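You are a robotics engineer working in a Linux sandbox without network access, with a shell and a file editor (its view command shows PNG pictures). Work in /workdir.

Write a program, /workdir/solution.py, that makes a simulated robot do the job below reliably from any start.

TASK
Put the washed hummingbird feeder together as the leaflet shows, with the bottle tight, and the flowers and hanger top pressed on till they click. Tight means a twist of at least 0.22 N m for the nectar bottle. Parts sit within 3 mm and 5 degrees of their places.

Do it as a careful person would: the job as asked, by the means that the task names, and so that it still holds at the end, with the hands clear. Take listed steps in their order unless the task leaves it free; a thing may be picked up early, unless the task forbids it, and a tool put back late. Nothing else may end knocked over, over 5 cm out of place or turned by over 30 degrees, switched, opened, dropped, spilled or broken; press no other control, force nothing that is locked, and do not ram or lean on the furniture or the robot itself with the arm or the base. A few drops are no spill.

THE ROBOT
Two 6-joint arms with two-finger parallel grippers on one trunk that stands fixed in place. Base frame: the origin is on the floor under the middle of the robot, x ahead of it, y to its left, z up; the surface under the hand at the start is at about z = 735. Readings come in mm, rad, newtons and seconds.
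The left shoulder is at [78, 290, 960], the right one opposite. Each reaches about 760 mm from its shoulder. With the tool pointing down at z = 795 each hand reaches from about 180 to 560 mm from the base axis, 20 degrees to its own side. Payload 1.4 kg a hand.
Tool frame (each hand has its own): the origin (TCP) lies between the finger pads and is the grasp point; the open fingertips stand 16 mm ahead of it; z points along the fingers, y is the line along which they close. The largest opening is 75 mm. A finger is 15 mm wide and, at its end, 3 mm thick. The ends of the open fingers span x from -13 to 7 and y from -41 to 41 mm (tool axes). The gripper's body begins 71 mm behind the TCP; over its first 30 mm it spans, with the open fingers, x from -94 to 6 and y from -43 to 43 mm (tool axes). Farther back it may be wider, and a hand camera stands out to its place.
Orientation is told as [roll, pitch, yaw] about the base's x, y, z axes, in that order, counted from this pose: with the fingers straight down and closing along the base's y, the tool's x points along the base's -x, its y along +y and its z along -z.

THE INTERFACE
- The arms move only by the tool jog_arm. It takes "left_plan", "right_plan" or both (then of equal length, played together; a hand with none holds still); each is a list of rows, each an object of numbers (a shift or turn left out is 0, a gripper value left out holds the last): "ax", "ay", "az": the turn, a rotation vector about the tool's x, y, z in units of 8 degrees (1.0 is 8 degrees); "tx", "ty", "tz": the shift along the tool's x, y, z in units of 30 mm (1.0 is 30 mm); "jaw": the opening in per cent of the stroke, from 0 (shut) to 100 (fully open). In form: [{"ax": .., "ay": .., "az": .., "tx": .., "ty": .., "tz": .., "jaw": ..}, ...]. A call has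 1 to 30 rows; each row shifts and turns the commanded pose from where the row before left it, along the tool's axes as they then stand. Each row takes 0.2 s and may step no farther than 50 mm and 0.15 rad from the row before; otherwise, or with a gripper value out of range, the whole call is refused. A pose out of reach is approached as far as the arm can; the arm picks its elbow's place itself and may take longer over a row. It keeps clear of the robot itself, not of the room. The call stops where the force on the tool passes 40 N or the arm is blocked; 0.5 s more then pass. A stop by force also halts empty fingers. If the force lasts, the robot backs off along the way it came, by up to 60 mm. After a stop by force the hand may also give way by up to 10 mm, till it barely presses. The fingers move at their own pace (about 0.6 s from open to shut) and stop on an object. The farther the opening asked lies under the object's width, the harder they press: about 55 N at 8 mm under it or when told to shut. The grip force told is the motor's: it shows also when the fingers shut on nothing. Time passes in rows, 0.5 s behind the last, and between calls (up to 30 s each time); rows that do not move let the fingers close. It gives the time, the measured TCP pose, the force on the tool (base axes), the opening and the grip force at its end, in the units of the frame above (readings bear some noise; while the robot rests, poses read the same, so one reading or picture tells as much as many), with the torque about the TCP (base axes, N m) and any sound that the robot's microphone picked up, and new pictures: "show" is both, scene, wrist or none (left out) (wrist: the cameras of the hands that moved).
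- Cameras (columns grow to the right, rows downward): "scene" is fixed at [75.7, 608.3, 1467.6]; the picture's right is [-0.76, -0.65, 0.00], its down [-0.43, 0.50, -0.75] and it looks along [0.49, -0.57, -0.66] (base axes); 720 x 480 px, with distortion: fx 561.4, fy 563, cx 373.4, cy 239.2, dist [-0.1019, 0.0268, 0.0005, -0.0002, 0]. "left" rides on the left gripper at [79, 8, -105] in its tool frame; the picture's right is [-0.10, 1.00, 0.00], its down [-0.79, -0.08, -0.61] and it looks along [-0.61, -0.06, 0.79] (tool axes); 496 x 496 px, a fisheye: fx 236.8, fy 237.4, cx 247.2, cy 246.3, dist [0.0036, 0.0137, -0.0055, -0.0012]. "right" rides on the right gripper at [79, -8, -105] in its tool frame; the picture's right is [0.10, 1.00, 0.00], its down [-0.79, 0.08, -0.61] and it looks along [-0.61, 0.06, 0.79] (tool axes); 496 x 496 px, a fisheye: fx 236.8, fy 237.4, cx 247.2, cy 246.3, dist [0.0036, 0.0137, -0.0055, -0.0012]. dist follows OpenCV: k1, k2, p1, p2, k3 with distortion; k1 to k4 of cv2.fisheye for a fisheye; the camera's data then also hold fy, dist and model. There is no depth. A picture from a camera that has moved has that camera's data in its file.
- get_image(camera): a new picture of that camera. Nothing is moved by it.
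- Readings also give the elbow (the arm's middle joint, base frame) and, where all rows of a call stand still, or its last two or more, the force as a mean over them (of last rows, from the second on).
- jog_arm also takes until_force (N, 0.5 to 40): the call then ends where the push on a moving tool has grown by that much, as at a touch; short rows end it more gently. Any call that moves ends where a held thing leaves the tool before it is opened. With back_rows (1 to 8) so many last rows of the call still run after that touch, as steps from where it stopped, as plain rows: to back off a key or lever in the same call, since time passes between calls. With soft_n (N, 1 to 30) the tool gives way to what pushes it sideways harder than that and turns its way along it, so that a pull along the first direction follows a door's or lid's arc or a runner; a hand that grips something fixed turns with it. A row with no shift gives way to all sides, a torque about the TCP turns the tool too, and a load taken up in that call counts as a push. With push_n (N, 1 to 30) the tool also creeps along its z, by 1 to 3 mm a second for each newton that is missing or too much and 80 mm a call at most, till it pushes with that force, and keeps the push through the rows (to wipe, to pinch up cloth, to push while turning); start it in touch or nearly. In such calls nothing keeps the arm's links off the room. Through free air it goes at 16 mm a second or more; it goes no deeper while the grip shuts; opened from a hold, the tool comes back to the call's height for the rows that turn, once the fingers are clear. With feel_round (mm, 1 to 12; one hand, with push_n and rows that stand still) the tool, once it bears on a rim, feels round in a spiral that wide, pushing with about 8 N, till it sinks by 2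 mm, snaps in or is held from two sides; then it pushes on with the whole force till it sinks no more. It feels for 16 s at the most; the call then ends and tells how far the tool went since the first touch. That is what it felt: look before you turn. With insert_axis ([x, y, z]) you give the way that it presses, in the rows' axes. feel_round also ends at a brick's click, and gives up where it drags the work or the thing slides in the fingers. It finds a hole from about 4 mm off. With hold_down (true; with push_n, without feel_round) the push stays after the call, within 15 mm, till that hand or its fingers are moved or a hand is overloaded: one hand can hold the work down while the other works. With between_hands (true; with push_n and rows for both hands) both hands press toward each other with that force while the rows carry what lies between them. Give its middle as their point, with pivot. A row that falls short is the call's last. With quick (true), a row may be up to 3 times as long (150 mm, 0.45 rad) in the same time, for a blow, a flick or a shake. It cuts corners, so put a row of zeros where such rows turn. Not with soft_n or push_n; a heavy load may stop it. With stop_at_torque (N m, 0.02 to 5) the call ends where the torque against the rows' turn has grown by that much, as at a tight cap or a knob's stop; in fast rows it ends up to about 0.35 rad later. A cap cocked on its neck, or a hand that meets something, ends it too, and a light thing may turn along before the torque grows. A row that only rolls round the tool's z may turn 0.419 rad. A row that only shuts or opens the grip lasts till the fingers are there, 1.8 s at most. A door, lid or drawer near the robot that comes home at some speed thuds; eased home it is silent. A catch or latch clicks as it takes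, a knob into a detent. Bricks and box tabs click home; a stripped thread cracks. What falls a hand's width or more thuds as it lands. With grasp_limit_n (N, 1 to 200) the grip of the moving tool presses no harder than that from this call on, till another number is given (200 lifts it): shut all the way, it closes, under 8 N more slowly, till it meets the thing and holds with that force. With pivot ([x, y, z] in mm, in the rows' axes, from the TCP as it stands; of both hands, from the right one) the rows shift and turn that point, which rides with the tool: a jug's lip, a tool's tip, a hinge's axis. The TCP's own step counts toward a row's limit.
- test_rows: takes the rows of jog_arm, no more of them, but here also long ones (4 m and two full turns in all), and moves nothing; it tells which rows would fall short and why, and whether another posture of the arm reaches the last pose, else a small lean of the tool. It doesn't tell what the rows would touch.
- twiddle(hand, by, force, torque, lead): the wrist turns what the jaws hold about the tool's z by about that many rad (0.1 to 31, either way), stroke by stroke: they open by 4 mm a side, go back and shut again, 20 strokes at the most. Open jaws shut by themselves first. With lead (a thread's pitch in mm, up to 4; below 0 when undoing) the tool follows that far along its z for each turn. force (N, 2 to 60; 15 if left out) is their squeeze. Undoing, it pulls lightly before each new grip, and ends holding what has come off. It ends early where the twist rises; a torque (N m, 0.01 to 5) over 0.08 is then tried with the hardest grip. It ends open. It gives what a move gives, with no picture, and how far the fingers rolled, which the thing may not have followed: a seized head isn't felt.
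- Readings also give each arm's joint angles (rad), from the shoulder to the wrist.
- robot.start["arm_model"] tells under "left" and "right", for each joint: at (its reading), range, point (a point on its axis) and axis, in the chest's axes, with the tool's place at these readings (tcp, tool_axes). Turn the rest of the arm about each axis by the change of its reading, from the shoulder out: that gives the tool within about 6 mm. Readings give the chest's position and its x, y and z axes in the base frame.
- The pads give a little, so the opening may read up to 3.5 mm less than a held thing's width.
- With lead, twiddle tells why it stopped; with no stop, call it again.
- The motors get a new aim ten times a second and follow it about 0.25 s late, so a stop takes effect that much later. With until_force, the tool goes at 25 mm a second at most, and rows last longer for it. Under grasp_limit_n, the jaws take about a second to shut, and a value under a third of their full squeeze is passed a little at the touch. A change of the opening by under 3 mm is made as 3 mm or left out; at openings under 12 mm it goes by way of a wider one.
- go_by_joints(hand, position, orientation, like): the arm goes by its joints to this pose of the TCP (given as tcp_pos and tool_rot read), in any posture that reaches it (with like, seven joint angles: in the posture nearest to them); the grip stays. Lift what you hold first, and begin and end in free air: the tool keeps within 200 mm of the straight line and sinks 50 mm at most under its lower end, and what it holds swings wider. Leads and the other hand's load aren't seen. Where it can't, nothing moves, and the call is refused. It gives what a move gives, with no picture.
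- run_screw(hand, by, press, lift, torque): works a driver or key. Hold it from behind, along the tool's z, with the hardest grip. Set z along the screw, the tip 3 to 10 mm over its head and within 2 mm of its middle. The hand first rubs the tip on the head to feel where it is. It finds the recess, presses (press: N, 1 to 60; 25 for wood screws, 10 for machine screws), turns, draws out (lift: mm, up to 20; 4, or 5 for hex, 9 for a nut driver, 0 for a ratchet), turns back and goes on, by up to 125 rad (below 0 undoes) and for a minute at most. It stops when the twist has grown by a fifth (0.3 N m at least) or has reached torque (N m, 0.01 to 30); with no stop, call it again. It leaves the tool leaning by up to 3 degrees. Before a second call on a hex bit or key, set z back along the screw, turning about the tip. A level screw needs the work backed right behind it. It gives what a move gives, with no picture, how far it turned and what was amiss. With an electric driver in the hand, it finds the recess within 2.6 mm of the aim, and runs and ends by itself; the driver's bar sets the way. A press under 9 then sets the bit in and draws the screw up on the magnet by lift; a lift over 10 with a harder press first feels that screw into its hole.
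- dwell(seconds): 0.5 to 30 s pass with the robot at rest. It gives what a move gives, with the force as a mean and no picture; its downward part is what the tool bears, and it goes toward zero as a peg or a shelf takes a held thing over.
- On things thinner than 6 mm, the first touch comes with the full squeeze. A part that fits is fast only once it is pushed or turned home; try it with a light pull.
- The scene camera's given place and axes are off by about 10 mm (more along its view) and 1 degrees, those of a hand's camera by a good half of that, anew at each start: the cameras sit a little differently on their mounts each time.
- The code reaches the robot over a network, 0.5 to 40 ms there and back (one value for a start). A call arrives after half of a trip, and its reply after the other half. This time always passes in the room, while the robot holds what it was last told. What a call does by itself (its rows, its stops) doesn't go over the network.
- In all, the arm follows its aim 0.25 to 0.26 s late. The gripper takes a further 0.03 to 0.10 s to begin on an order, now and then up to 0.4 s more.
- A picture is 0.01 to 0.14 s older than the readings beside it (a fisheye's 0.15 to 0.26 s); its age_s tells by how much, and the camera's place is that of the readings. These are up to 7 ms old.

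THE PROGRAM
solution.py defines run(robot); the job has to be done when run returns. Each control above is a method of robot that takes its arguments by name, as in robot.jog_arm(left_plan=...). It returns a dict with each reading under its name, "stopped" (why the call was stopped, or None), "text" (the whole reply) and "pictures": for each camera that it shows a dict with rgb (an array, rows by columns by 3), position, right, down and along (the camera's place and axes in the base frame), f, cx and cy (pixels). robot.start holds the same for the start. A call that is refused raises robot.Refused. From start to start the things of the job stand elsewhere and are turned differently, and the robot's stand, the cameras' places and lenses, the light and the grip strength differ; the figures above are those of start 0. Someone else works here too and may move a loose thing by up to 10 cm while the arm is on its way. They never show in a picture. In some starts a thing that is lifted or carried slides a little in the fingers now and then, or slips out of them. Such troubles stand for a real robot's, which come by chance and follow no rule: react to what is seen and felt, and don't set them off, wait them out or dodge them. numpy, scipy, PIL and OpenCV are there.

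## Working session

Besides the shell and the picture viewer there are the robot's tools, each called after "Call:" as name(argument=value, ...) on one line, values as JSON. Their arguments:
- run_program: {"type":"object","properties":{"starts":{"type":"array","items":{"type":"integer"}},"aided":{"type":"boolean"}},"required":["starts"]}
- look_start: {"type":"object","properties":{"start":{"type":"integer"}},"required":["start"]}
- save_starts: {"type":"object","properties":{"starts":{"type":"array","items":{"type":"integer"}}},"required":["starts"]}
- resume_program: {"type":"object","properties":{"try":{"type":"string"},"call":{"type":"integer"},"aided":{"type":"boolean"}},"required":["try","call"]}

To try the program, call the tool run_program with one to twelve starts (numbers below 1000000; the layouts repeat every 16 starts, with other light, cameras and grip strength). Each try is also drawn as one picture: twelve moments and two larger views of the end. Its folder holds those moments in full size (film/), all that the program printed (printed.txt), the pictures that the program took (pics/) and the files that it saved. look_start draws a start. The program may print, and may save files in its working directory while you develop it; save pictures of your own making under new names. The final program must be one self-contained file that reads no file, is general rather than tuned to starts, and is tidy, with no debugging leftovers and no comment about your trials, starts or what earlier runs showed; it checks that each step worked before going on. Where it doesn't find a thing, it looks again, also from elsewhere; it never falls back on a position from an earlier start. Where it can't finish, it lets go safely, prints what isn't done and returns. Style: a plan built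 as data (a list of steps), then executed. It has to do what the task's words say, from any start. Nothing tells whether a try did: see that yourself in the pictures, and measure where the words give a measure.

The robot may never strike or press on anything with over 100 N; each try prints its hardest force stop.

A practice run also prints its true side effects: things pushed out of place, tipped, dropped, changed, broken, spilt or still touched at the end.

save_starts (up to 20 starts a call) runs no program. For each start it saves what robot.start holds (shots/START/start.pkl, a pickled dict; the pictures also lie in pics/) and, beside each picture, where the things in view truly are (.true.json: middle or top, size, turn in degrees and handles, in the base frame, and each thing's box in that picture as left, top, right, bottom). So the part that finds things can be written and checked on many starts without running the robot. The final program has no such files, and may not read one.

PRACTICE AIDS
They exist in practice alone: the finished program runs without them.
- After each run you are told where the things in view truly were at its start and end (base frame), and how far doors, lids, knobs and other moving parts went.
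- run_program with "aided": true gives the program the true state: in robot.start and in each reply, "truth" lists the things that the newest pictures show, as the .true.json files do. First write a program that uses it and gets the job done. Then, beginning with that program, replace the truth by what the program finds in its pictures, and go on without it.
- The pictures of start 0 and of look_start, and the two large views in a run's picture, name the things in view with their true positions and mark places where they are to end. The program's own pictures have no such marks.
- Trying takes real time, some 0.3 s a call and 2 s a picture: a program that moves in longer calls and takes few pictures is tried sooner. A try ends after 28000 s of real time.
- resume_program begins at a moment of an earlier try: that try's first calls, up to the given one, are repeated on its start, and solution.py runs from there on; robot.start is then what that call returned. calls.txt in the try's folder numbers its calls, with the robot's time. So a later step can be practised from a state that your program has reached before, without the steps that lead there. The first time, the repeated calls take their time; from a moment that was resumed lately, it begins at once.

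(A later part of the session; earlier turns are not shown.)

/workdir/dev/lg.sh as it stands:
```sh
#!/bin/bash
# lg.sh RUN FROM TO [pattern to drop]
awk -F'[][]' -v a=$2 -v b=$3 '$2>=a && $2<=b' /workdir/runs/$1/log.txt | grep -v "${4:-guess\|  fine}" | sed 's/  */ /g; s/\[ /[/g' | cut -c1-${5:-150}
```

```bash
cd /workdir && cat dev/src/i_look.py dev/src/h_start.py
```

```text
from h_start import *  # dev
# ---------------------------------------------------------------------------
# Looking: over the table, at one part, at what a hand holds, at the feeder
# ---------------------------------------------------------------------------

# Hand places for a look over the table: x, y to the arm's side, z, azimuth to that side, lean.
LOOKOUTS = [(330, 400, 935, 10, 15), (520, 400, 935, 10, 35), (510, 110, 935, -20, 35), (330, 110, 935, -25, 15)]
FAR_LOOKOUTS = [(630, 250, 860, 0, 40), (610, 420, 860, 10, 40)]


def lookouts(arm, places, middle, rng=None):
    for place in places:
        x, y, z, azimuth, lean = place + (rng.uniform(-1, 1, 5) * (40, 90, 0, 30, 8) if rng else np.zeros(5))
        pose = frame(upright(rad(azimuth * arm.side), rad(lean)), (x, middle + y * arm.side, z))
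        while not at_ease(arm, pose, 0.08) and pose[0, 3] > 250:
            pose = shift(10 * unit((arm.root - pose[:3, 3]) * [1, 1, 0])) @ pose
        yield pose


def survey(world):
    """Finds the mat and the parts, with both hands' cameras from above."""
    views, dish = [], world.dish.pose
    grey = apply(dish, np.mgrid[-120:121:8, -120:121:8, :1].reshape(3, -1).T)
    for arm in world.arms[::-1]:
        own = []
        for pose in lookouts(arm, LOOKOUTS, dish[1, 3]):
            with suppress(Mishap):
                go(world, arm, pose)
            own.append(arm.look())
        colours = [view.sample(view.rgb, view.project(grey[view.sees(grey)])[None])[0] for view in own if view.sees(grey).any()]
        arm.white = np.median(np.vstack(colours), axis=0)
        for view in own:
            view.balance(arm.white)
        views += own
    world.mat, world.floor = find_mat(views, dish), TABLE_TOP
    for view in views:
        take_stock(world, view, recheck=world.loose())
    world.missed = apply(world.mat, (MAT_HALF[0], 0, 0))
    seek(world, LOOKS)
    log("mat", world.mat[:3, 3], np.degrees(heading(world.mat)), missing(world))  # dev


def missing(world):
    return [kind for kind, looks in LOOKS.items() if sum(part.kind == kind for part in world.parts) < looks.count]


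def seek(world, kinds):
    """Looks from new places, beginning near where a part was last missed, until no part of these kinds is missing."""
    places = [(arm, pose) for arm in world.arms for pose in lookouts(arm, LOOKOUTS + FAR_LOOKOUTS, world.mat[1, 3], world.rng)]
    near = world.missed
    while places and set(kinds) & set(missing(world)):
        arm, pose = places.pop(int(np.argmin([norm((pose[:3, 3] - near)[:2]) for _, pose in places])))
        if world.room(pose[None], hand_skin(75))[0] > 20:
            arm.jaws(WIDEST)
            go(world, arm, pose)
            take_stock(world, arm.look())


def look_at(world, arm, part):
    """Sees a loose part afresh, and what lies round it; tells whether it is still there."""
    part.merit, view = -np.inf, arm.look()
    take_stock(world, view, recheck=[part])
    if part.merit == -np.inf:
        screen(view, world, part)
        fit = best_fit([view], part.shape, part.pose, spread(6, 4) + spread(0, (0, 0, 20 * (part.kind in ROUND)), part.pose), 12)
        log("  by edges", part.kind, fit.score, fit.count, gap(part.pose, fit.pose))  # dev
        if fit.score > 0.42 and fit.count > 60:
            note(world, Part(part.kind, fit.pose, fit.score - 0.3), view.pose[:3, 3])
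        elif view.sees(apply(part.pose, grains(part.kind)[0])).mean() < 0.5:
            raise Mishap(f"the {part.kind} is hidden")
        else:
            world.forget(part)
    return part in world.parts


def see(world, arm, part):
    """Sees the feeder or a loose part afresh."""
    if part is world.dish:
        see_feeder(world, arm.look(), part)
    elif not look_at(world, arm, part):
        raise Mishap(f"the {part.kind} is gone from its place")


def sight_line(view, part):
    """Axes whose z runs from the camera to the part."""
    return swing(Z, unit(part.middle - view.pose[:3, 3]))


def follow_part(world, view, part, axes):
    """Brings a part's pose up to date. One view hardly tells its distance, so that is kept unless it has plainly slid."""
    screen(view, world, part)
    spin = spread(0, (0, 0, 12 * (part.kind in ROUND)), part.pose)
    near = best_fit([view], part.shape, part.pose, spread((1.5, 1.5, 0.15), 2, sight_line(view, part)) + spin, 3)
    far = best_fit([view], part.shape, part.pose, spread((4, 1, 4), (2, 10, 2), axes) + 4 * spin, 5)
    needed = near.score + 0.1 + 0.005 * angle(far.pose[:3, 2], part.pose[:3, 2])
    fit = far if far.score > needed and far.count > max(0.6 * near.count, 40) else near
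    log("    follow", part.kind, near.score, far.score, near.count, gap(part.pose, fit.pose))  # dev
    if fit.score < 0.25:
        raise Mishap(f"the {part.kind} is not where it should be")
    part.pose = fit.pose


def see_closely(world, arm, part, view):
    """Refines the pose of the feeder or a loose part that is at the fingers."""
    if part is world.dish:
        see_feeder(world, view, part)
    else:
        follow_part(world, view, part, arm.pose)
    sketch(view, [(part.shape, part.pose)], "close")  # dev


def see_held(world, arm, view):
    arm.held.pose = arm.pose @ arm.in_hand
    follow_part(world, view, arm.held, arm.pose)
    arm.in_hand = inv(arm.pose) @ arm.held.pose


def see_feeder(world, view, base, spun=False):
    """Brings the feeder's pose up to date, and that of one of its parts with the most care."""
    screen(view, world, *world.feeder)
    whole = Shape.joined([(part.shape, inv(base.pose) @ part.pose) for part in world.feeder])
    fit = best_fit([view], whole, base.pose, spread(3, (0.7, 0.7, 15 if spun else 2)), 8 if spun else 4)
    if fit.score < 0.4:
        starts = [shift(x, y, 0) @ base.pose @ turn(Z * rad(yaw))
                  for x, y in itertools.product((-90, -45, 0, 45, 90), repeat=2) for yaw in (0, 25, -25)]
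        moved = [fit_shape([view], whole, T, spread((18, 18, 3), (1, 1, 10))) for T in starts]
        fit = max([fit] + [f for f in moved if f.score > 0.42 and f.count > max(0.6 * fit.count, 200)], key=lambda f: f.score)
    log("    feeder", fit.score, fit.count, gap(base.pose, fit.pose))  # dev
    world.located = fit.score > 0.3
    if not world.located:
        raise Mishap("the feeder is not where it should be")
    world.put(base, fit.pose)
    if len(world.feeder) > 1:
        screen(view, world, base)
        fine = fit_shape([view], base.shape, base.pose, spread(0.5, (0.2, 0.2, 0.5)), search=False)
        log("    fine", fine.score, fine.count, gap(base.pose, fine.pose))  # dev
        if fine.score > 0.4:
            world.put(base, fine.pose)


def find_feeder(world):
    """Looks for the feeder from above."""
    arm = world.arms[int(2.5 * world.shake) % 2]
    top = max(apply(part.pose, part.shape.corners)[:, 2].max() for part in world.feeder)
    for pose in vantages(world, arm, max(top, UNSEEN) + 40, 1):
        arm.jaws(WIDEST)
        go(world, arm, pose)
        see_feeder(world, arm.look(), world.dish)
from f_plan import *  # dev
# ---------------------------------------------------------------------------
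# Getting to know the arms: each looks at the dish from many postures
# ---------------------------------------------------------------------------


def find_mount(arm, picture):
    """Corrects the camera's place on the hand by where it sees the open fingers."""
    lever = np.eye(6)
    lever[:3, 3:] = np.cross(np.eye(3), arm.mount[:3, 3])
    fit = best_fit([View(picture, arm.mount)], make_hand(round(arm.width)), np.eye(4), lever @ spread(5, 0.5) @ lever.T, 8)
    if fit.score > 0.5:
        arm.mount = inv(fit.pose) @ arm.mount
    log("mount", arm.name, fit.score, gap(np.eye(4), fit.pose))  # dev


def search_dish(view, doubt):
    """The dish's pose, sought all over the middle of the table; doubt is the camera's error in degrees."""
    starts = [shift(x, y, MAT_TOP) @ turn(Z * rad(yaw)) for x in range(410, 720, 70) for y in range(-280, 281, 70) for yaw in (0, 30)]
    fit = max((fit_shape([view], SHAPES["dish"], T, spread((25, 25, 6 * doubt), (doubt, doubt, 10))) for T in starts), key=lambda f: f.score)
    log("search", fit.score, fit.count, fit.pose[:3, 3])  # dev
    if fit.score > 0.33 and fit.count > 100:
        return frame(about(2, heading(fit.pose)), (*fit.pose[:2, 3], MAT_TOP))


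def find_dish(robot, world):
    picture = robot.get_image(camera="scene")["pictures"]["scene"]
    dish = search_dish(View(picture, camera_pose(picture)), 0.8)
    for y, arm in itertools.product((150, 0, 250), world.arms):
        if dish is None:
            go(world, arm, frame(upright(rad(-25 * arm.side), rad(35)), (430, y * arm.side, 970)))
            dish = search_dish(arm.look(), 3)
    if dish is None:
        raise Mishap("the dish was not found")
    world.dish.pose, world.mat = dish, shift(dish[:3, 3] - 50 * X)


def at_ease(arm, poses, leeway):
    """Whether the arm takes these poses with so much leeway, and with readings that can be trusted."""
    q = arm.joints(poses)
    return (arm.leeway(q) > leeway) & (q[..., 2] > EASY_ELBOW)


def vantages(world, arm, low, count):
    """Tool poses over a height from which the camera sees the dish, as unlike in the joints as can be, the most ordinary first."""
    place = world.rng.uniform((270, -170, low), (620, 430, low + 130), (40000, 3)) * (1, arm.side, 1)
    azimuth, lean, roll = world.rng.uniform((-0.7, -0.2, -np.pi), (0.7, 1, np.pi), (len(place), 3)).T
    T = frame(upright(azimuth + np.arctan2(*(place - arm.root).T[1::-1]), lean, roll), place)
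    eye = T @ arm.mount
    seen = apply(inv(eye), [world.dish.middle])[:, 0]
    good = (abs(unit(seen)[:, 0]) < 0.45) & (abs(unit(seen)[:, 1] + 0.45) < 0.17) & (seen[:, 2] > 150)
    good &= (unit(eye[:, :3, 3] - world.dish.middle)[:, 2] > 0.5) & at_ease(arm, T, 0.15)
    T = T[good][np.argsort(np.maximum(norm(seen[good], axis=1), 340), kind="stable")[:500]]
    T = T[world.room(T, hand_skin(75)) > 20]
    q = arm.joints(T) * [2.5, 2, 2, 1.5, 1.5, 0.7]
    chosen = [np.argmin(norm(q - np.median(q, 0), axis=1))] if len(T) else []
    while 0 < len(chosen) < count:
        chosen.append(np.argmax(norm(q[:, None] - q[chosen], axis=2).min(1)))
    order = chosen[:1]
    while left := [k for k in chosen if k not in order]:
        order.append(min(left, key=lambda k: norm(q[k] - q[order[-1]])))
    return T[order]


def solve_flaws(arm, mount, rounds):
    """Sets the arm's flaws so that all sightings (joint angles, dish from the camera) of each round agree.

    The first round's dish fixes the frame; a later one may lie a little off. Gives its pose and which sightings fit."""
    q, seen, number = map(np.array, zip(*[(*sighting, k) for k, (_, sightings) in enumerate(rounds) for sighting in sightings]))
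    noise = np.repeat([1, rad(0.3)], 3) * np.maximum(norm(seen[:, :3, 3], axis=1, keepdims=True) / 300, 1)

    def unpack(x):
        moves = np.r_[0, 0, 0, x[21:]].reshape(-1, 3) @ np.diag([6, 6, 0, 0, 0, rad(2)])[[0, 1, 5]]
        dishes = np.array([nudge(dish, move) for (dish, _), move in zip(rounds, moves)])
        return USUAL_FLAWS + x[:15] * FLAW_SPREAD, nudge(np.eye(4), x[15:21] * np.repeat([0.7, rad(0.3)], 3)) @ mount, dishes

    def misfit(x):
        flaws, camera, dishes = unpack(x)
        return np.r_[(gap(dishes[number], arm.tool(q, flaws) @ camera @ seen) / noise).ravel(), x]

    result = least_squares(misfit, np.zeros(18 + 3 * len(rounds)), loss="soft_l1")
    arm.flaws, arm.mount, dishes = unpack(result.x)
    S["res"] = result.fun[:6 * len(q)].reshape(-1, 6)  # dev
    return dishes[-1], abs(result.fun[:6 * len(q)]).reshape(-1, 6).max(1) < 5


def calibrate(world, arm):
    """Adds a round of sightings of the dish, where it now stands, to what is known of the arm."""
    before = arm.flaws, arm.mount
    dish = frame(about(2, heading(world.dish.pose)), (*world.dish.pose[:2, 3], MAT_TOP))
    sightings, found, agree = [], dish, []
    arm.jaws(WIDEST)
    for pose in vantages(world, arm, max(world.floor, MAT_TOP) + 40, 8):
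        with suppress(Mishap):
            go(world, arm, pose)
        view = arm.look()
        screen(view, world, world.dish)
        doubt = (spread(20, 4), 30) if len(sightings) < 3 and not arm.rounds else (spread(8, 2), 10)
        fit = best_fit([view], SHAPES["dish"], found, *doubt)
        log("  sighting", fit.score, fit.count, gap(found, fit.pose), round(norm(view.pose[:3, 3] - dish[:3, 3])))  # dev
        if arm.rounds and fit.count > 200 and (fit.score < 0.3 or norm(gap(found, fit.pose)[:3]) > 22):
            agree = []
            break
        if fit.score > 0.4 and fit.count > 200:
            sightings.append((arm.q, inv(view.pose) @ fit.pose))
            found, agree = solve_flaws(arm, before[1], arm.rounds + [(dish, sightings)])
    log("flaws", arm.name, len(sightings), agree, str(S.get("res", np.zeros((1, 1))).std(0)), str(np.degrees(arm.flaws[:6])), arm.flaws[12:], gap(dish, found))  # dev
    sightings = list(itertools.compress(sightings[::-1], agree[::-1]))
    arm.flaws, arm.mount = before
    if len(sightings) < 5:
        world.located = False
        raise Mishap(f"the {arm.name} hand's sightings of the dish do not agree")
    arm.rounds.append((dish, sightings))
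    world.put(world.dish, solve_flaws(arm, arm.mount, arm.rounds)[0])
```

```bash
cd /workdir && dev/lg.sh 050_start52 700 1230 'follow|feeder|fine|touch|dragged|enter|press|width|seen|raw|jog|  at ' 190 | head -120
```

```text
[700] press [1.6 0.4 11.2] [526.4 -36.8 805. ]
[701] t=1427.6 right n=2 {} p=[525.7 -36. 802.9] F=[-0.6, 0.8, 10.8] M=[0.01, -0.08, 0.01] w=27.2 stop=None {'heard': 'snap'}
[701] press [-0.6 0.8 10.8] [525.7 -36. 802.9]
[705] feeder 0.52 1902 [0.1 -0.9 0.7 0.2 -0.2 0.2]
[705] fine 0.70 236 [0.4 0.2 -0.2 -0.2 0.2 -0.2]
[705] follow flower 0.76 0.76 116 [0.2 -0.5 -0.1 -0.8 -1.2 -2. ]
[705] seated ('flower', 0) [0.2 -0.5 -0.1 -0.8 -1.2 0. ]
[705] ==== STEP click the six flowers onto the cover t 1432.50 cpu 264 wall 1697
[705] drag flower [759. -197.9 742.6] right 16.18 [10. -70. 0.] 52.50 [-0.2 -0.8 -0.6] [0.19, 1.28, 0.92, -0.02, -0.11, -0.82] ['bottle']
[705] leg bottle [705. -121.4 775.3] 90.42 right 5.21 None [296.3 -16.4 769.8] 33.03 15.00
[708] guess hanger [729.3 -208.9 755. ] [(87, 31, 10, 525), (87, 30, 8, 545), (46, 26, 2, 735), (41, 25, 0, 736), (70, 24, -1, 711), (71, 24, 0, 581)] 0.37 151
[708] guess bottle [729.3 -208.9 755. ] [(90, 48, 60, 1830), (90, 48, 60, 1691), (91, 49, 60, 1684), (92, 49, 61, 1598), (57, 22, -5, 789), (59, 18, -13, 842)] 0.57 253
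[708] seen bottle [709.5 -122.3 774.1] 90.05 0.23 was -inf
[708] guess bottle [783. -223. 755.] [(90, 15, -9, 72), (91, 28, 4, -284), (75, 24, 0, -339), (90, 9, -17, -136), (95, 17, -6, -314), (75, 23, -1, -400)] 0.10 99
[708] found [4. -0.7 -0.3 0.4 0. 0.4]
[708] raw [0.5 -0.3 -0.8]
[717] follow bottle 0.38 0.47 218 [2.8 1.9 1. -0.6 -14.4 -0.7]
[717] at [3.8 2.6 -1.1 -1.8 -0. -1. ]
[717] MISHAP a place is out of reach
[717] ==== STEP click the six flowers onto the cover t 1456.30 cpu 270 wall 1723
[719] drag flower [759. -197.9 742.6] right 16.25 [10. -70. 0.] 55.00 [-0.2 -0.8 -0.6] [0.19, 1.26, 1.0, -0.13, -0.12, -0.81] ['bottle']
[719] drag bottle [713.1 -120.2 773.4] right 7.31 [-35. 70. 0.] 45.00 [-0.1 -0.9 -0.5] [0.3, 1.12, 0.94, 0.25, -0.11, -0.84] []
[723] guess hanger [770.5 -154.9 755. ] [(124, 39, 18, 2016), (121, 37, 16, 1984), (57, 32, 12, 1856), (57, 32, 12, 1892), (57, 32, 12, 1826), (56, 30, 9, 1852)] 0.78 126
[723] guess bottle [770.5 -154.9 755. ] [(90, 51, 72, 2063), (90, 50, 72, 2040), (90, 49, 70, 2007), (90, 49, 67, 2056), (51, 16, -15, 3647), (91, 26, 3, 1477)] 0.59 278
[723] seen bottle [729.7 -116.4 773.9] 90.12 0.30 was -inf
[723] guess bottle [779.1 -241.3 755. ] [(95, 0, 0, -271), (90, 0, 0, -598), (90, 0, 0, -598), (90, 0, 0, -653), (90, 15, -2, -893), (95, 0, -4, -277)] -0.11 0
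[723] guess bottle [779.1 -241.3 755. ] [(53, 10, -6, -232), (55, 12, -5, -483), (0, 11, -2, -577), (89, 12, -20, -687), (89, 12, -19, -693), (76, 16, -14, -764)] -0.10 40
[723] found [13.9 21.1 1.2] [1.3 1.6 -1.4]
[723] MISHAP the bottle lies otherwise than it seemed to
[723] ==== STEP click the six flowers onto the cover t 1471.70 cpu 277 wall 1755
[723] drag flower [759. -197.9 742.6] right 16.56 [10. -70. 0.] 52.50 [-0.3 -0.8 -0.6] [0.23, 1.31, 0.86, 0.0, 0.06, -0.69] ['bottle']
[723] drag bottle [728.4 -118.1 775.3] right 7.66 [-45. 60. 0.] 50.00 [-0.1 -0.8 -0.5] [0.33, 1.16, 0.92, 0.14, -0.09, -0.81] []
[726] guess hanger [770.9 -157.8 755. ] [(121, 39, 23, 2419), (121, 37, 18, 2424), (93, 35, 15, 1950), (53, 32, 13, 1977), (54, 31, 11, 1999), (95, 30, 9, 2222)] 0.72 154
[726] guess bottle [770.9 -157.8 755. ] [(90, 49, 64, 2744), (90, 49, 63, 2682), (90, 48, 61, 2721), (90, 48, 63, 2633), (90, 50, 38, 1567), (83, 29, 8, 1975)] 0.61 263
[726] seen bottle [729.5 -116.1 774.2] 90.23 0.31 was -inf
[726] found [0.4 0.8 0. ] [1. 1.3 -1.2]
[729] follow bottle 0.48 0.48 246 [-0.5 0.2 -0.3 0.6 -7.2 -0.5]
[730] touch [-0.4 -1.3 12.9 -0.1 0.5 -0.1] [-3.9 -1.7 -0.3]
[731] touch [0. 0.9 12.5 -0.1 -0. 0.1] [-3.9 -1.2 1.2]
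[732] touch [-0.2 0.1 9.6 -0.1 0.1 0. ] [0.6 0.1 -0.2]
[733] touch [-0.8 -0.1 7.3 -0.1 0.1 0. ] [-0.4 0.6 0.2]
[734] touch [0.6 0.3 6.7 -0. -0.2 0.1] [-2.5 -0.8 0.6]
[735] touch [2.1 1.7 7.4 0.4 -0.9 0. ] [2.5 1.1 0.2]
[736] touch [2.3 0.5 7.6 0.3 -0.8 -0.2] [3. 0.9 0.7]
[737] touch [1.9 0.6 7.1 0.3 -0.6 -0.2] [1.8 0.5 1.3]
[738] touch [1.5 -1.1 6.8 0.1 -0.3 -0.2] [0.9 0.6 1.3]
[739] touch [0.3 -0.2 6.6 0. -0. 0.2] [-0.7 -0.6 1.6]
[739] bearing [0.2 0.3 -2.4 0. -0. 0.2]
[741] dragged [-20.8 7.7 -7. -0.7 0.7 -0.2] [1.3 0.5 0.9]
[745] guess hanger [755.4 -163.6 755. ] [(118, 45, 29, 2835), (118, 44, 27, 2771), (95, 38, 22, 2786), (95, 31, 11, 2651), (63, 30, 9, 2665), (63, 29, 7, 2688)] 0.74 138
[745] guess bottle [755.4 -163.6 755. ] [(90, 48, 65, 2509), (90, 47, 60, 2447), (90, 51, 37, 2225), (89, 50, 36, 2163), (55, 14, -13, 5305), (112, 26, 3, 2554)] 0.58 274
[745] seen bottle [731.4 -115.9 773.8] 90.12 0.29 was -inf
[745] MISHAP the bottle did not come along
[745] ==== STEP click the six flowers onto the cover t 1501.80 cpu 285 wall 1792
[745] drag flower [759. -197.9 742.6] right 10.60 [10. -70. 0.] 57.50 [-0.5 0.7 -0.5] [0.06, 1.32, 0.94, -0.16, -0.23, 0.87] []
[748] guess flower [739.3 -197. 755. ] [(0, 57, 37, 589), (0, 57, 37, 592), (1, 56, 36, 574), (1, 55, 36, 564), (179, 39, 15, 441), (179, 27, 3, 466)] 0.47 115
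[748] seen flower [760.1 -195.6 742.2] 0.34 0.40 was -inf
[748] found [-1.6 2.5 0.6] [2.8 -0.1 -1.2]
[753] follow flower 0.40 0.41 105 [0.5 3.2 0.5 0.2 -0.4 -1. ]
[754] touch [2.6 -0.4 15. 0.1 -0.3 0. ] [1.6 -1.1 -0.5]
[755] touch [-0.4 -0.6 9.9 0.1 0.3 0. ] [1.7 -0.6 -0.8]
[756] touch [-0.8 0.5 9.5 0.1 0.3 0.1] [0.2 -0.1 -0.9]
[757] touch [1.5 0.7 11.9 0.1 -0.6 0.1] [-0.2 0.3 0.4]
[758] touch [0.6 0.5 11.2 -0. -0.2 0. ] [0.5 0. 0.3]
[759] touch [0.3 0.4 10.1 -0. -0.2 0. ] [2.6 0. 0. ]
[760] touch [-0.2 -0.5 7.9 -0.1 -0.1 -0. ] [0.5 -0.2 -0.5]
[761] touch [0.3 0. 8.1 -0. -0.2 0. ] [-0.8 -0.1 0.5]
[762] touch [0.8 0.4 7.5 -0.1 -0.1 -0. ] [-4.6 0. 0.4]
[763] touch [2. 0.3 7.7 0.1 -0.3 -0.1] [-1.6 0.4 0.9]
[763] bearing [-1.1 -0.4 -1.3 0.1 -0.3 -0.1]
[765] dragged [9.7 -17.1 -0.8 0.4 -0.1 0.1] [-1.9 -0.1 1. ]
[766] dragged [8.2 -50.7 -3.9 -0.2 0.6 -0.1] [1.4 0.7 -0.4]
[767] dragged [11.1 -69.9 -4.5 -0.1 0.2 0. ] [-3.6 -0.4 0.6]
[771] guess flower [738.5 -208.1 755. ] [(0, 63, 53, 705), (0, 58, 47, 705), (180, 44, 28, 331), (156, 35, 11, 502), (180, 34, 14, 328), (156, 30, 6, 219)] 0.53 140
[771] seen flower [761.7 -197.8 742.4] 0.37 0.54 was -inf
[771] MISHAP the flower did not come along
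[771] ==== STEP click the six flowers onto the cover t 1535.80 cpu 290 wall 1820
[771] drag flower [759.6 -198.7 743.2] right 16.73 [10. -70. 0.] 55.00 [-0.2 -0.8 -0.6] [0.19, 1.27, 0.98, -0.12, -0.12, -0.81] ['bottle']
[771] drag bottle [727.4 -119.3 776.8] right 7.63 [-45. 65. 0.] 52.50 [-0.1 -0.8 -0.6] [0.33, 1.13, 1.01, 0.04, -0.1, -0.81] []
[775] guess hanger [734.9 -164.7 755. ] [(93, 31, 11, 2906), (96, 31, 11, 2599), (96, 31, 11, 2558), (90, 25, 1, 2533), (90, 25, 1, 2497), (110, 23, -4, 1983)] 0.60 173
[775] guess bottle [734.9 -164.7 755. ] [(90, 49, 65, 3098), (90, 49, 65, 3094), (90, 50, 36, 2122), (91, 50, 36, 1916), (91, 50, 36, 1917), (91, 49, 35, 1947)] 0.61 268
[775] seen bottle [731.2 -115.1 772.7] 90.23 0.35 was -inf
[775] found [-1.5 -0.2 -0.2] [3.8 4.5 -3.9]
[780] follow bottle 0.46 0.46 266 [-0.9 1.7 0.8 -0.6 -9.5 -0.2]
[781] touch [1.1 -0.3 9.2 -0. -0.4 -0.3] [2.9 0.5 0.9]
[782] touch [0.5 -0.3 7.9 0. -0.2 -0.3] [0.6 1.6 0.9]
[783] touch [0.8 -0.4 7.7 0.2 -0.2 -0.1] [1.5 0.7 1.3]
[784] touch [0.5 0. 7.8 -0. -0.5 0.1] [-0.9 -0.6 0.7]
[785] touch [0.1 -0.1 7.7 0.1 -0.2 0. ] [-0.6 0. 0.3]
[786] touch [0.2 -0.3 7.6 0.1 -0.2 0. ] [-0.5 -0.4 -0.1]
[787] touch [-0.5 1. 7.6 0.1 0.2 0.3] [-0.1 0.4 -0.5]
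[788] touch [0.7 1.2 7.7 0. -0.3 0.1] [0.3 -0.2 0.1]
[789] touch [0.9 -0.3 6.7 0. -0.2 -0.1] [-3.4 -0.9 1.2]
[790] touch [1.5 0.4 7. 0.1 -0.3 -0. ] [-0.2 -0.6 0.8]
[790] bearing [-0.7 -0.6 -2. 0.1 -0.3 -0. ]
[792] dragged [-22.6 9.1 -9.6 -0.4 0.7 -0. ] [1.2 -0.1 -0.5]
[796] guess hanger [754.4 -162.5 755. ] [(113, 40, 20, 3239), (117, 40, 19, 3281), (98, 35, 14, 3110), (99, 32, 10, 3121), (64, 27, 4, 2898), (23, 25, 0, 2442)] 0.82 133
[796] guess bottle [754.4 -162.5 755. ] [(90, 49, 63, 2534), (90, 48, 63, 2534), (90, 51, 37, 2583), (90, 51, 37, 2477), (90, 51, 37, 2410), (90, 51, 37, 2313)] 0.51 263
[796] seen bottle [732.7 -115.1 773.6] 90.28 0.28 was -inf
[796] MISHAP the bottle did not come along
[796] ==== STEP click the six flowers onto the cover t 1569.80 cpu 297 wall 1855
[796] drag flower [759.6 -198.7 743.2] right 16.10 [10. -70. 0.] 52.50 [-0.2 -0.8 -0.6] [0.19, 1.29, 0.9, -0.01, -0.11, -0.82] ['bottle']
[796] drag bottle [725.7 -120.6 778. ] right 7.68 [-45. 65. 0.] 52.50 [-0.6 0.6 -0.6] [0.24, 1.13, 1.0, 0.04, -0.02, 0.83] []
[799] guess hanger [766.5 -201.6 755. ] [(61, 37, 22, 1105), (115, 34, 15, 1081), (57, 30, 10, 1030), (52, 31, 11, 938), (52, 30, 10, 934), (109, 30, 10, 862)] 0.54 172
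[799] guess bottle [766.5 -201.6 755. ] [(91, 57, 82, 1550), (91, 57, 82, 1550), (56, 16, -23, 2106), (1, 32, 15, 314), (1, 34, 19, 173), (56, 16, -22, 1037)] 0.43 254
[799] seen bottle [733.2 -115. 772.9] 90.80 0.25 was -inf
[799] found [-1.8 6.7 -0. ] [8.1 -0.8 -5. ]
[804] follow bottle 0.50 0.53 253 [0.1 2.8 -0.6 0.9 5. 0.8]
[805] touch [-0.6 -0.5 13. -0.1 0.2 0. ] [-1.7 -0.5 0.5]
[806] touch [-0.6 -0.7 11.6 -0.1 0.3 0. ] [-0.6 -0.4 -0.3]
[807] touch [0.7 -0.1 9. 0.1 -0.4 -0. ] [0.7 -0.2 -0.2]
[808] touch [0.2 -0.2 8.9 -0. -0.1 0.1] [-1.4 -1.1 -0.2]
[809] touch [0.3 -0.3 8.1 0.1 0.1 -0. ] [-0.2 0.3 -0.9]
[810] touch [1.1 0.2 7.8 0.2 -0.2 -0.1] [0.3 -0.3 0.6]
[811] touch [3.1 0.6 7.7 0.4 -1.2 0.1] [-0.3 -0.4 0.7]
[812] touch [2.4 0.5 7.7 0.4 -1.1 -0.1] [1.6 0.9 1.8]
[813] touch [0.3 0.5 7.8 0.2 -0.1 -0.1] [0.3 0.4 0. ]
[814] touch [0.5 0.2 7.4 -0.1 0.3 0.2] [-0.7 -0.9 1.4]
[814] bearing [2.2 -0.4 -1.6 -0.1 0.3 0.2]
[816] dragged [-12.6 8.4 -0.8 -0.2 -0.5 -0.1] [2. 0.5 1. ]
```

```bash
cd /workdir && dev/lg.sh 050_start52 816 1260 'follow|feeder|fine|touch|dragged|enter|press|width|raw|jog|  at |guess|STEP|found' 170 | grep -v "t=" | head -70
```

```text
[816] dragged [-12.6 8.4 -0.8 -0.2 -0.5 -0.1] [2. 0.5 1. ]
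[817] dragged [-34.9 26.7 -18.1 -0.8 2.5 0.4] [0.6 0.7 -0.4]
[821] guess hanger [760.6 -204.9 755. ] [(65, 32, 14, 955), (104, 32, 13, 887), (56, 31, 9, 817), (69, 26, 3, 964), (55, 27, 4, 838), (101, 26, 3, 859)] 0.68 177
[821] guess bottle [760.6 -204.9 755. ] [(91, 50, 60, 1516), (91, 48, 56, 1375), (103, 35, 21, 472), (2, 30, 9, 333), (1, 27, 4, 308), (103, 24, 0, 487)] 0.53 238
[821] seen bottle [726.6 -107.2 773.6] 90.75 0.16 was -inf
[821] guess bottle [795.5 256.8 755. ] [(74, 26, 1, -16), (8, 0, 0, -12), (8, 0, 0, -12), (0, 0, 0, -16), (0, 0, 0, -16), (72, 15, -12, 10)] -0.02 102
[821] guess bottle [795.5 256.8 755. ] [(90, 47, 4, 142), (91, 25, 0, 199), (91, 20, -2, 318), (66, 24, 0, -79), (66, 23, -1, -79), (0, 0, 0, -417)] 0.50 18
[821] seen bottle [755. 254.6 772.1] 90.14 -0.53 was 0.16
[821] ==== STEP click the six flowers onto the cover t 1603.10 cpu 305 wall 1892
[823] drag flower [759.6 -198.7 743.2] right 9.54 [10. -75. 0.] 50.00 [-0.1 -0.8 -0.5] [0.15, 1.32, 0.8, 0.13, -0.27, -0.96] []
[826] guess flower [751. -213.8 755. ] [(0, 61, 52, 1142), (0, 61, 52, 1133), (0, 61, 52, 1144), (0, 61, 52, 1130), (0, 61, 52, 1130), (0, 61, 52, 1131)] 0.97 142
[826] seen flower [762.5 -197.6 742. ] 0.30 0.59 was -inf
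[826] guess bottle [773.4 -262.4 755. ] [(90, 11, -29, 26), (66, 12, -14, -442), (0, 0, 0, -697), (0, 0, 0, -697), (89, 8, -42, -291), (91, 22, -5, -997)] 0.01 210
[826] guess bottle [736.1 -153. 755. ] [(88, 36, 11, -92), (72, 18, -7, 1262), (88, 31, 7, -94), (75, 15, -12, 24), (89, 14, -23, 643), (89, 13, -25, 292)] -0.09 99
[826] guess bottle [723.3 -169.1 755. ] [(66, 20, -4, 579), (0, 0, 0, -1686), (0, 0, 0, -1686), (65, 17, -6, 826), (78, 18, -8, 91), (78, 18, -8, 428)] 0.06 77
[826] guess bottle [749.2 -126.1 755. ] [(91, 24, 0, -76), (0, 0, 0, -545), (0, 0, 0, -545), (87, 21, -2, -302), (91, 17, -8, -141), (91, 18, -9, 6)] -0.09 105
[826] guess bottle [760. -94.5 755. ] [(91, 20, -8, 78), (103, 29, 2, -119), (80, 16, -11, 106), (102, 22, -1, -95), (90, 30, 4, -419), (90, 23, -1, -407)] 0.02 187
[826] guess bottle [770.9 -56.1 755. ] [(73, 24, 0, 246), (73, 56, 21, -66), (75, 13, -16, 321), (89, 30, 6, -294), (90, 14, -8, -124), (90, 23, -2, -269)] 0.38 81
[826] found [1.6 -0.7 -0.1] [1.3 1.8 -1.2]
[829] follow flower 0.53 0.53 145 [-1.1 1. 0.5 -0.6 0.3 -0.2]
[830] touch [-0.3 -1.4 9.4 -0.3 0.4 0.2] [0.1 0.9 -0.3]
[831] touch [0.7 -1.6 8.3 0.1 -0.2 -0.2] [-3.7 -0.5 0.5]
[832] touch [0.5 1.1 8.4 0.1 -0.3 -0. ] [-1.5 -0.9 0.4]
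[833] touch [1.7 -0.5 9.3 0.2 -0.6 -0.2] [3.1 0. 0. ]
[834] touch [0.6 -0.2 8.8 -0. 0.3 0.2] [2.7 -0.8 -0.3]
[835] touch [3. 2.6 8. 0. -0.9 0.2] [-1.4 0.2 2.3]
[836] touch [1.8 0.9 7.5 0.2 -0.8 0.1] [-3.1 0.2 2.6]
[837] touch [-1.3 1.6 7.7 -0.1 -0.1 0.2] [-4.3 0.1 2. ]
[838] touch [-0.2 -0. 7.8 -0.1 0. 0.1] [-0.6 0.7 1.2]
[839] touch [0.5 -0.2 8.6 0.2 -0.1 -0.1] [3.5 -0.1 -0.2]
[839] bearing [0.5 -0.2 -0.4 0.2 -0.1 -0.1]
[841] dragged [9.1 -17. -5.2 -0. 0.3 -0.6] [3.1 1. -0.5]
[842] dragged [4.5 -31.5 -15.4 0. 1.6 0.6] [1.7 -0.2 0.1]
[846] guess flower [749.4 -229.5 755. ] [(63, 58, 35, 901), (63, 58, 35, 900), (63, 58, 35, 899), (66, 51, 27, 904), (56, 44, 20, 833), (66, 39, 14, 838)] 0.71 107
[846] seen flower [762.1 -206.9 745.6] 62.85 0.44 was -inf
[846] guess bottle [737.6 -135.9 755. ] [(0, 0, 0, -53), (0, 0, 0, -53), (84, 0, 0, -139), (84, 0, 0, -139), (81, 0, 0, -1657), (81, 0, 0, -1657)] -0.10 0
[846] guess bottle [724.4 -165.5 755. ] [(90, 23, -1, 352), (89, 22, -2, 351), (0, 0, 0, -80), (0, 0, 0, -80), (88, 0, 0, -157), (88, 0, 0, -157)] 0.24 65
[846] ==== STEP click the six flowers onto the cover t 1644.00 cpu 316 wall 1927
[846] drag flower [760.9 -209. 746.4] right 7.77 [10. -75. 0.] 55.00 [-0.3 -0.8 -0.6] [0.21, 1.27, 0.94, -0.07, 0.06, -0.69] []
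[849] guess flower [749.6 -215. 755. ] [(63, 61, 51, 1159), (63, 61, 52, 1154), (64, 60, 51, 1152), (65, 57, 46, 1174), (83, 33, 12, 1088), (83, 33, 11, 1097)] 0.98 141
[849] seen flower [761.6 -202.7 744.2] 63.11 0.57 was -inf
[849] guess bottle [765.4 -255.1 755. ] [(81, 12, -36, -496), (90, 29, 12, -602), (90, 29, 10, -604), (0, 0, 0, -694), (0, 0, 0, -694), (82, 13, -33, -724)] -0.30 291
[849] found [-2.6 3.8 -0.1] [3.2 2.4 -2.1]
[854] follow flower 0.55 0.55 141 [-0. 0.6 0.9 0.1 -0.4 0.8]
[855] touch [-0.7 0.1 11.8 -0.1 0.1 0. ] [-3.6 -1.3 1. ]
[856] touch [1.7 0.7 12.8 0.1 -0.2 0.1] [0.3 -0.5 0.4]
[857] touch [1.6 0.5 11.2 0.1 -0.4 0.1] [0.2 0.1 0.5]
[858] touch [0.4 0.1 9.9 0.2 -0.2 -0. ] [0.6 -0.7 -0.3]
[859] touch [0.1 0.7 8.5 0.1 -0.1 -0. ] [-0.7 -0.1 0.7]
[860] touch [-1.8 0. 4.8 0. 0.1 0. ] [1.2 -0.1 -0.2]
[861] touch [-0.6 -0.3 2.1 0.1 -0.1 -0.1] [-3.4 -1.3 0. ]
[862] touch [-0.4 1. 2.3 0.1 -0.1 -0. ] [-1.4 -0.8 0.3]
[863] touch [-0.2 0. 0.3 -0.1 0.4 -0.1] [-0.1 -0.2 0.5]
[863] bearing [-0.2 0. -8.7 -0.1 0.4 -0.1]
[865] dragged [8.4 -14.2 -4.3 -0.1 0.3 -0.2] [1.6 -1.1 0.5]
[866] dragged [10.6 -35.8 -7.7 0. 0.6 0.1] [4. 1.9 -1.3]
[870] guess flower [749.3 -222.8 755. ] [(64, 58, 45, 955), (64, 58, 45, 954), (64, 58, 45, 943), (64, 58, 45, 943), (64, 58, 45, 943), (64, 58, 45, 941)] 0.80 135
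[870] seen flower [762. -206.4 745.2] 63.72 0.51 was -inf
[870] guess bottle [748.4 -136. 755. ] [(89, 48, 19, 96), (90, 21, -3, 343), (90, 20, -4, 323), (89, 54, 25, -60), (89, 50, 16, -63), (89, 47, 14, -64)] 0.07 80
[870] guess bottle [779.9 -82.8 755. ] [(93, 55, 23, 157), (93, 50, 19, 165), (90, 24, 0, 103), (90, 45, 10, -61), (89, 16, -11, 55), (0, 0, 0, -36)] 0.11 74
[870] seen bottle [806.5 -138.3 766.3] 93.37 -0.25 was 0.16
[870] MISHAP the flower did not come along
[870] ==== STEP click the six flowers onto the cover t 1673.80 cpu 323 wall 1955
[870] drag flower [760.7 -207.8 745.8] right 7.94 [10. -75. 0.] 52.50 [-0.3 -0.8 -0.6] [0.21, 1.29, 0.85, 0.03, 0.05, -0.69] []
[873] guess flower [750.7 -215.3 755. ] [(63, 61, 51, 1172), (63, 61, 51, 1170), (64, 60, 50, 1174), (64, 58, 47, 1186), (84, 31, 10, 1119), (84, 32, 10, 1099)] 0.99 141
[873] seen flower [763. -203.9 743.7] 63.23 0.57 was -inf
[873] guess bottle [767.4 -254.8 755. ] [(90, 8, -43, -260), (94, 29, 8, -404), (95, 31, 12, -456), (0, 0, 0, -523), (0, 0, 0, -523), (87, 20, -9, -750)] -0.23 266
[873] guess bottle [751.6 -145.9 755. ] [(88, 15, -20, 131), (88, 15, -20, 118), (91, 27, 4, -54), (91, 27, 3, -54), (88, 45, 25, -207), (87, 48, 27, -241)] 0.05 203
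[873] found [-1.1 1.6 0. ] [3.2 2.3 -2.2]
[877] follow flower 0.56 0.57 140 [-0.7 1.6 0.7 -0.4 1.5 -0.6]
```

```bash
cd /workdir && dev/lg.sh 050_start52 886 1500 'follow|feeder|fine|touch|enter|press|width|raw|jog|  at |guess|STEP|found|lower|twist|pulled' 150 | grep -v "t=" | grep -E "drag|leg|MISHAP|bearing|seated" | head -50; cat dev/src/g_find.py | sed -n 130,247p
```

```text
[886] bearing [-0.7 1.5 -8.9 -0.2 -0. -0. ]
[888] dragged [11.5 -13.1 -1.2 0. 0.1 -0.1] [1.9 0. -1. ]
[889] dragged [5.1 -36.3 -10.5 -0.1 1. -0.1] [2.4 0.2 -0.7]
[893] drag flower [758.1 -194.3 743.2] right 16.20 [15. -75. 0.] 52.50 [-0.2 -0.8 -0.6] [0.19, 1.28, 0.92, -0.02, -0.11, -0.82] ['bottle']
[893] drag bottle [719.4 -105.5 776.4] right 7.48 [-45. 65. 0.] 50.00 [-0.1 -0.8 -0.5] [0.35, 1.14, 0.96, 0.12, -0.09, -0.81] []
[911] bearing [2.8 1.1 -1.5 0.3 -0.9 -0. ]
[913] dragged [-8.5 5. 0.8 -0.5 -1. -0.3] [1.8 0.4 0.9]
[914] dragged [-34.8 24.6 -14.6 -0.3 2.6 0.1] [3. 0.6 -0.9]
[918] MISHAP the bottle did not come along
[918] drag flower [758.1 -194.3 743.2] right 16.45 [15. -75. 0.] 52.50 [-0.2 -0.8 -0.6] [0.19, 1.28, 0.92, -0.02, -0.11, -0.82] ['bottle']
[918] drag bottle [716.3 -101.7 776.1] right 7.56 [-40. 65. 0.] 50.00 [-0.6 0.5 -0.5] [0.27, 1.16, 0.92, 0.14, -0.02, 0.82] []
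[936] bearing [1.6 2.3 -1.8 0.2 -0.6 0.1]
[938] dragged [-12.9 6.5 -1.9 -0.2 -0.1 -0.1] [0.7 -0.6 2.2]
[939] dragged [-39.7 33. -20.3 -1.2 2.6 0.3] [0.7 0.1 -1.2]
[943] drag flower [758.1 -194.3 743.2] right 16.20 [15. -75. 0.] 52.50 [-0.2 -0.8 -0.6] [0.19, 1.28, 0.92, -0.02, -0.11, -0.82] ['bottle']
[943] leg bottle [705.4 -94.4 775.2] 90.30 right 2.85 None [498. -389.5 763.2] 56.06 55.00
[979] drag flower [753.8 -190.7 743.3] right 8.13 [15. -75. 0.] 52.50 [-0.2 -0.8 -0.6] [0.2, 1.26, 0.96, -0.04, -0.11, -0.82] []
[996] bearing [1.4 0.5 -0.4 -0.2 -0.4 0.2]
[998] dragged [9. -16.2 -3.8 -0.2 1.4 -0.2] [-2.5 -0.7 0.4]
[999] dragged [10.7 -33.2 -15.7 0.3 1.9 0.1] [-2.9 -0.4 0.8]
[1003] drag flower [759.3 -203.4 746.4] right 7.75 [10. -75. 0.] 55.00 [-0.3 -0.8 -0.6] [0.22, 1.26, 0.95, -0.08, 0.06, -0.69] []
[1021] bearing [-0.4 0.7 -9.8 -0.2 0.1 0.1]
[1023] dragged [9.5 -14.1 -1.4 -0.1 -0.1 -0.3] [0.6 0.3 -0.5]
[1024] dragged [7.5 -34. -8.8 -0.1 0.8 0.2] [0.9 0.4 -0.4]
[1028] MISHAP the flower did not come along
[1028] drag flower [759. -202.9 746.3] right 7.80 [10. -75. 0.] 52.50 [-0.2 -0.8 -0.6] [0.18, 1.26, 0.92, -0.0, -0.11, -0.82] []
[1046] bearing [0.5 -0.7 -7.4 -0. -0.2 0. ]
[1048] dragged [9.1 -14.2 -0.9 -0.2 0.2 -0.2] [0.4 -0.5 -0.1]
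[1049] dragged [4.9 -35.8 -13.4 0.2 1.6 -0. ] [1.5 0.1 -0.5]
[1053] MISHAP the flower did not come along
[1053] drag flower [761.3 -203.2 746.4] right 7.87 [10. -75. 0.] 52.50 [-0.2 -0.8 -0.6] [0.18, 1.27, 0.91, 0.01, -0.12, -0.82] []
[1069] bearing [0.2 -0.2 -8.3 -0.1 -0.2 0.2]
[1071] dragged [5.1 -14. -4.1 -0.2 0.4 -0.5] [-0.6 -0.2 0.4]
[1072] dragged [11.8 -35.1 -5. -0.2 0.5 -0.2] [-1. -0.1 -1.1]
[1073] dragged [6.9 -54.5 -15.5 0. 0.9 0.4] [3.5 0.1 -0.6]
[1077] MISHAP the flower did not come along
[1077] drag flower [758.9 -204.6 746.4] right 7.99 [10. -75. 0.] 52.50 [-0.2 -0.8 -0.6] [0.18, 1.26, 0.92, -0.0, -0.11, -0.82] []
[1093] bearing [3.7 2.7 -7.2 0.1 -0.2 -0. ]
[1095] dragged [7.5 -13.3 -4.5 -0.1 0.4 -0.2] [0. 0.3 0. ]
[1096] dragged [6.2 -36.2 -14. -0.2 1.2 0.1] [1.2 0.1 0.1]
[1100] MISHAP the flower did not come along
[1100] drag flower [759.9 -203.5 746.1] right 8.05 [10. -75. 0.] 52.50 [-0.3 -0.8 -0.6] [0.21, 1.29, 0.86, 0.03, 0.05, -0.69] []
[1115] bearing [0.5 -0.4 -8. -0. -0. 0. ]
[1117] dragged [10.3 -13.8 -4.9 0.1 0.1 -0.1] [-3.6 0.1 0.4]
[1118] dragged [4.9 -36.7 -14.9 0. 1.3 -0.1] [5. 1.1 -1.5]
[1122] MISHAP the flower did not come along
[1122] drag flower [759.9 -203.7 746.2] right 7.93 [10. -75. 0.] 52.50 [-0.3 -0.8 -0.6] [0.21, 1.29, 0.86, 0.02, 0.05, -0.69] []
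[1132] bearing [-4.6 0.3 -8.1 0.2 0.1 0.1]
[1134] dragged [12.5 -14.4 8.3 0.5 -0.7 -0.2] [-2.9 -0.5 0.6]
[1135] dragged [5.9 -33.6 -2.2 -0.4 0.9 -0.1] [3.7 0.5 -1.3]


def oddness(kind, pose):
    """How much it speaks against a pose that it is far from those in which the part rests."""
    off = min(abs(angle(pose[:3, 2], Z) - tilt) for tilt in LOOKS[kind].rests)
    return np.interp(off, (2, 6, 30, 60, 100, 130), (0, 0.1, 0.15, 0.4, 0.4, 0.6))


def identify(view, world, kind, mark, pixel, gain, known=None):
    """The part of this kind that best explains the colour at a pixel, or None."""
    shape, eye = SHAPES[kind], view.pose[:3, 3]
    place = view.on_level([pixel], MAT_TOP + 8)[0]

    def judge(pose, rests, tries):
        cov = spread((3, 3, 6), 0, swing(Z, unit(apply(pose, shape.middle) - eye))) + spread(0, (0, 0, 20 * (kind in ROUND)), pose)
        fit = best_fit([view], shape, pose, cov + spread(0, (0.7, 0.7, 5) if rests else 250 / (shape.radius + 10)), tries)
        total, area = overlap(view, gain, kind, fit.pose[None], apply(fit.pose, shape.middle))
        return fit, (fit.score - 0.25) * fit.count, total[0], area[0], rests

    def ranked(found):
        edges, colour = (max(1, *(f[k] for f in found)) for k in (1, 2))
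        return sorted(found, key=lambda f: oddness(kind, f[0].pose) - f[1] / edges - f[0].score - 1.5 * f[2] / colour)

    found = [judge(*guess, 1) for guess in guesses(view, world, gain, kind, mark, pixel)]
    found += [judge(known.pose, known.tilt < 2, 4)] if known else []
    if not found:
        return None
    found = ranked(found)
    again = [(f[0].pose, f[4]) for f in found[:3]]
    if angle(found[0][0].pose[:3, 2], Z) > 110:  # seen along its hole, it looks much the same either way up
        again.append((found[0][0].pose @ shift(mark * Z) @ turn(X * np.pi) @ shift(-mark * Z), False))
    found = ranked(found + [judge(*guess, 4) for guess in again])
    fit, _, total, area, _ = found[0]
    S["found"] = found  # dev
    log("    guess", kind, place, [(round(angle(f[0].pose[:3, 2], Z)), int(100 * f[0].score), round(f[1]), round(f[2])) for f in found[:6]], total / area, fit.count)  # dev
    if fit.score > 0.35 and total > 0.1 * area:
        doubt = norm(place - eye) / 600 + oddness(kind, fit.pose) / 3 + 0.5 * np.mean(~view.sees(apply(fit.pose, shape.corners)))
        return Part(kind, fit.pose, fit.score + 0.2 * min(total / area, 1) - doubt)


def bedded(world, part, eye):
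    """The part's pose, slid along the line of sight until it rests on what is under it."""
    slides = np.arange(-14, 14.1, 0.5)
    poses = shift(slides[:, None] * unit(part.middle - eye)) @ part.pose
    room = world.room(poses, part_skin(part.kind), [part], most=8)
    return poses[np.argmin(abs(room) + 0.05 * abs(slides))]


def take_stock(world, view, held=None, recheck=()):
    """Brings the loose parts in the view up to date: forgets those that are gone, adds those that are new."""
    eye = view.pose[:3, 3]
    pixels = np.indices(view.rgb.shape[:2]).transpose(1, 2, 0)[..., ::-1]
    blocked = paint(view, *view.screens[0][:2], 3) | ~view.inside(pixels)
    masks = tints(view)
    for part in world.loose():
        screen(view, world, part)
        distance = norm(part.middle - eye)
        if part not in (held, *recheck) and distance < SIGHT and view.sees(apply(part.pose, grains(part.kind)[0])).mean() > 0.7:
            near = grown(masks[LOOKS[part.kind].colour], int(1500 / distance))
            if near[paint(view, part.shape, part.pose) & ~blocked].mean() < (0.1 if part.kind == "bottle" else 0.4):
                log("  gone", part.kind, part.middle)  # dev
                world.forget(part)
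    for colour, mask in masks.items():
        kinds = [kind for kind, looks in LOOKS.items() if looks.colour == colour]
        free = cv2.morphologyEx(mask.astype(np.uint8), cv2.MORPH_CLOSE, np.ones((3, 3), np.uint8))
        free = cv2.drawContours(free, cv2.findContours(free, cv2.RETR_EXTERNAL, cv2.CHAIN_APPROX_NONE)[0], -1, 1, -1) > 0
        unknown = blocked.copy()
        for part in world.parts:
            if part not in recheck and part.kind in kinds and (eye - part.middle) @ view.pose[:3, 2] < 0:
                unknown |= paint(view, part.shape, part.pose, 5)
        free &= ~unknown & (mask | ~masks[GREEN])
        if not free.any():
            continue
        # A patch is worth a closer look only where a part on the table could show.
        places = view.on_level(pixels[free], MAT_TOP + 25 * (colour == RED))
        screen(view, world, *world.loose())
        likely = free.copy()
        likely[free] = (abs(apply(inv(world.mat), places)[:, :2] + (40, 0)) < (330, 560)).all(1) & (norm(places - eye, axis=1) < SIGHT)
        likely[likely] = view.sees(places[likely[free]])
        others = np.any([m for c, m in masks.items() if c != colour], axis=0)
        for _ in range(10):
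            depth = cv2.distanceTransform(free.astype(np.uint8), cv2.DIST_L2, 5) * likely
            pixel = np.unravel_index(cv2.GaussianBlur(depth, (0, 0), 1.5).argmax(), depth.shape)[::-1]
            thick = depth[pixel[::-1]]
            if thick < 2.8:
                break
            place = view.on_level([pixel], MAT_TOP + 12)
            gain = np.where(free, 1, np.where(unknown | others, -0.1, -1)).astype(np.float32)
            size = thick * norm(place - eye) / view.focal[0]
            screen(view, world, *recheck)
            parts = []
            for kind in kinds:
                known = [p for p in recheck if p.kind == kind and norm(p.middle - place) < p.shape.radius + 25]
                parts += [identify(view, world, kind, mark, pixel, gain, *known[:1])
                          for mark, (least, most) in LOOKS[kind].marks.items() if least < size < most]
            if part := max(filter(None, parts), key=lambda p: p.merit, default=None):
                unknown |= paint(view, part.shape, part.pose, 3)
                note(world, part, eye)
            free &= ~unknown
            likely &= norm(pixels - pixel, axis=-1) > 1.5 * thick + 2


def note(world, seen, eye):
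    """Files a sighting under the part that it must be; the better sighting counts."""
    same = sorted(world.loose(seen.kind), key=lambda p: norm(p.middle - seen.middle))
    if same and norm(same[0].middle - seen.middle) < 0.9 * seen.shape.radius:
        part = same[0]
    elif sum(p.kind == seen.kind for p in world.parts) < LOOKS[seen.kind].count:
        part = Part(seen.kind, seen.pose, -np.inf)
        world.parts.append(part)
    elif same:
        part = min(same, key=lambda p: p.merit)
    else:
        return
    log("  seen", seen.kind, seen.middle, seen.tilt, seen.merit, "was", part.merit)  # dev
    if seen.merit > part.merit:
        part.pose, part.seen, part.merit = seen.pose, seen.pose, seen.merit
        part.pose = bedded(world, part, eye)
```

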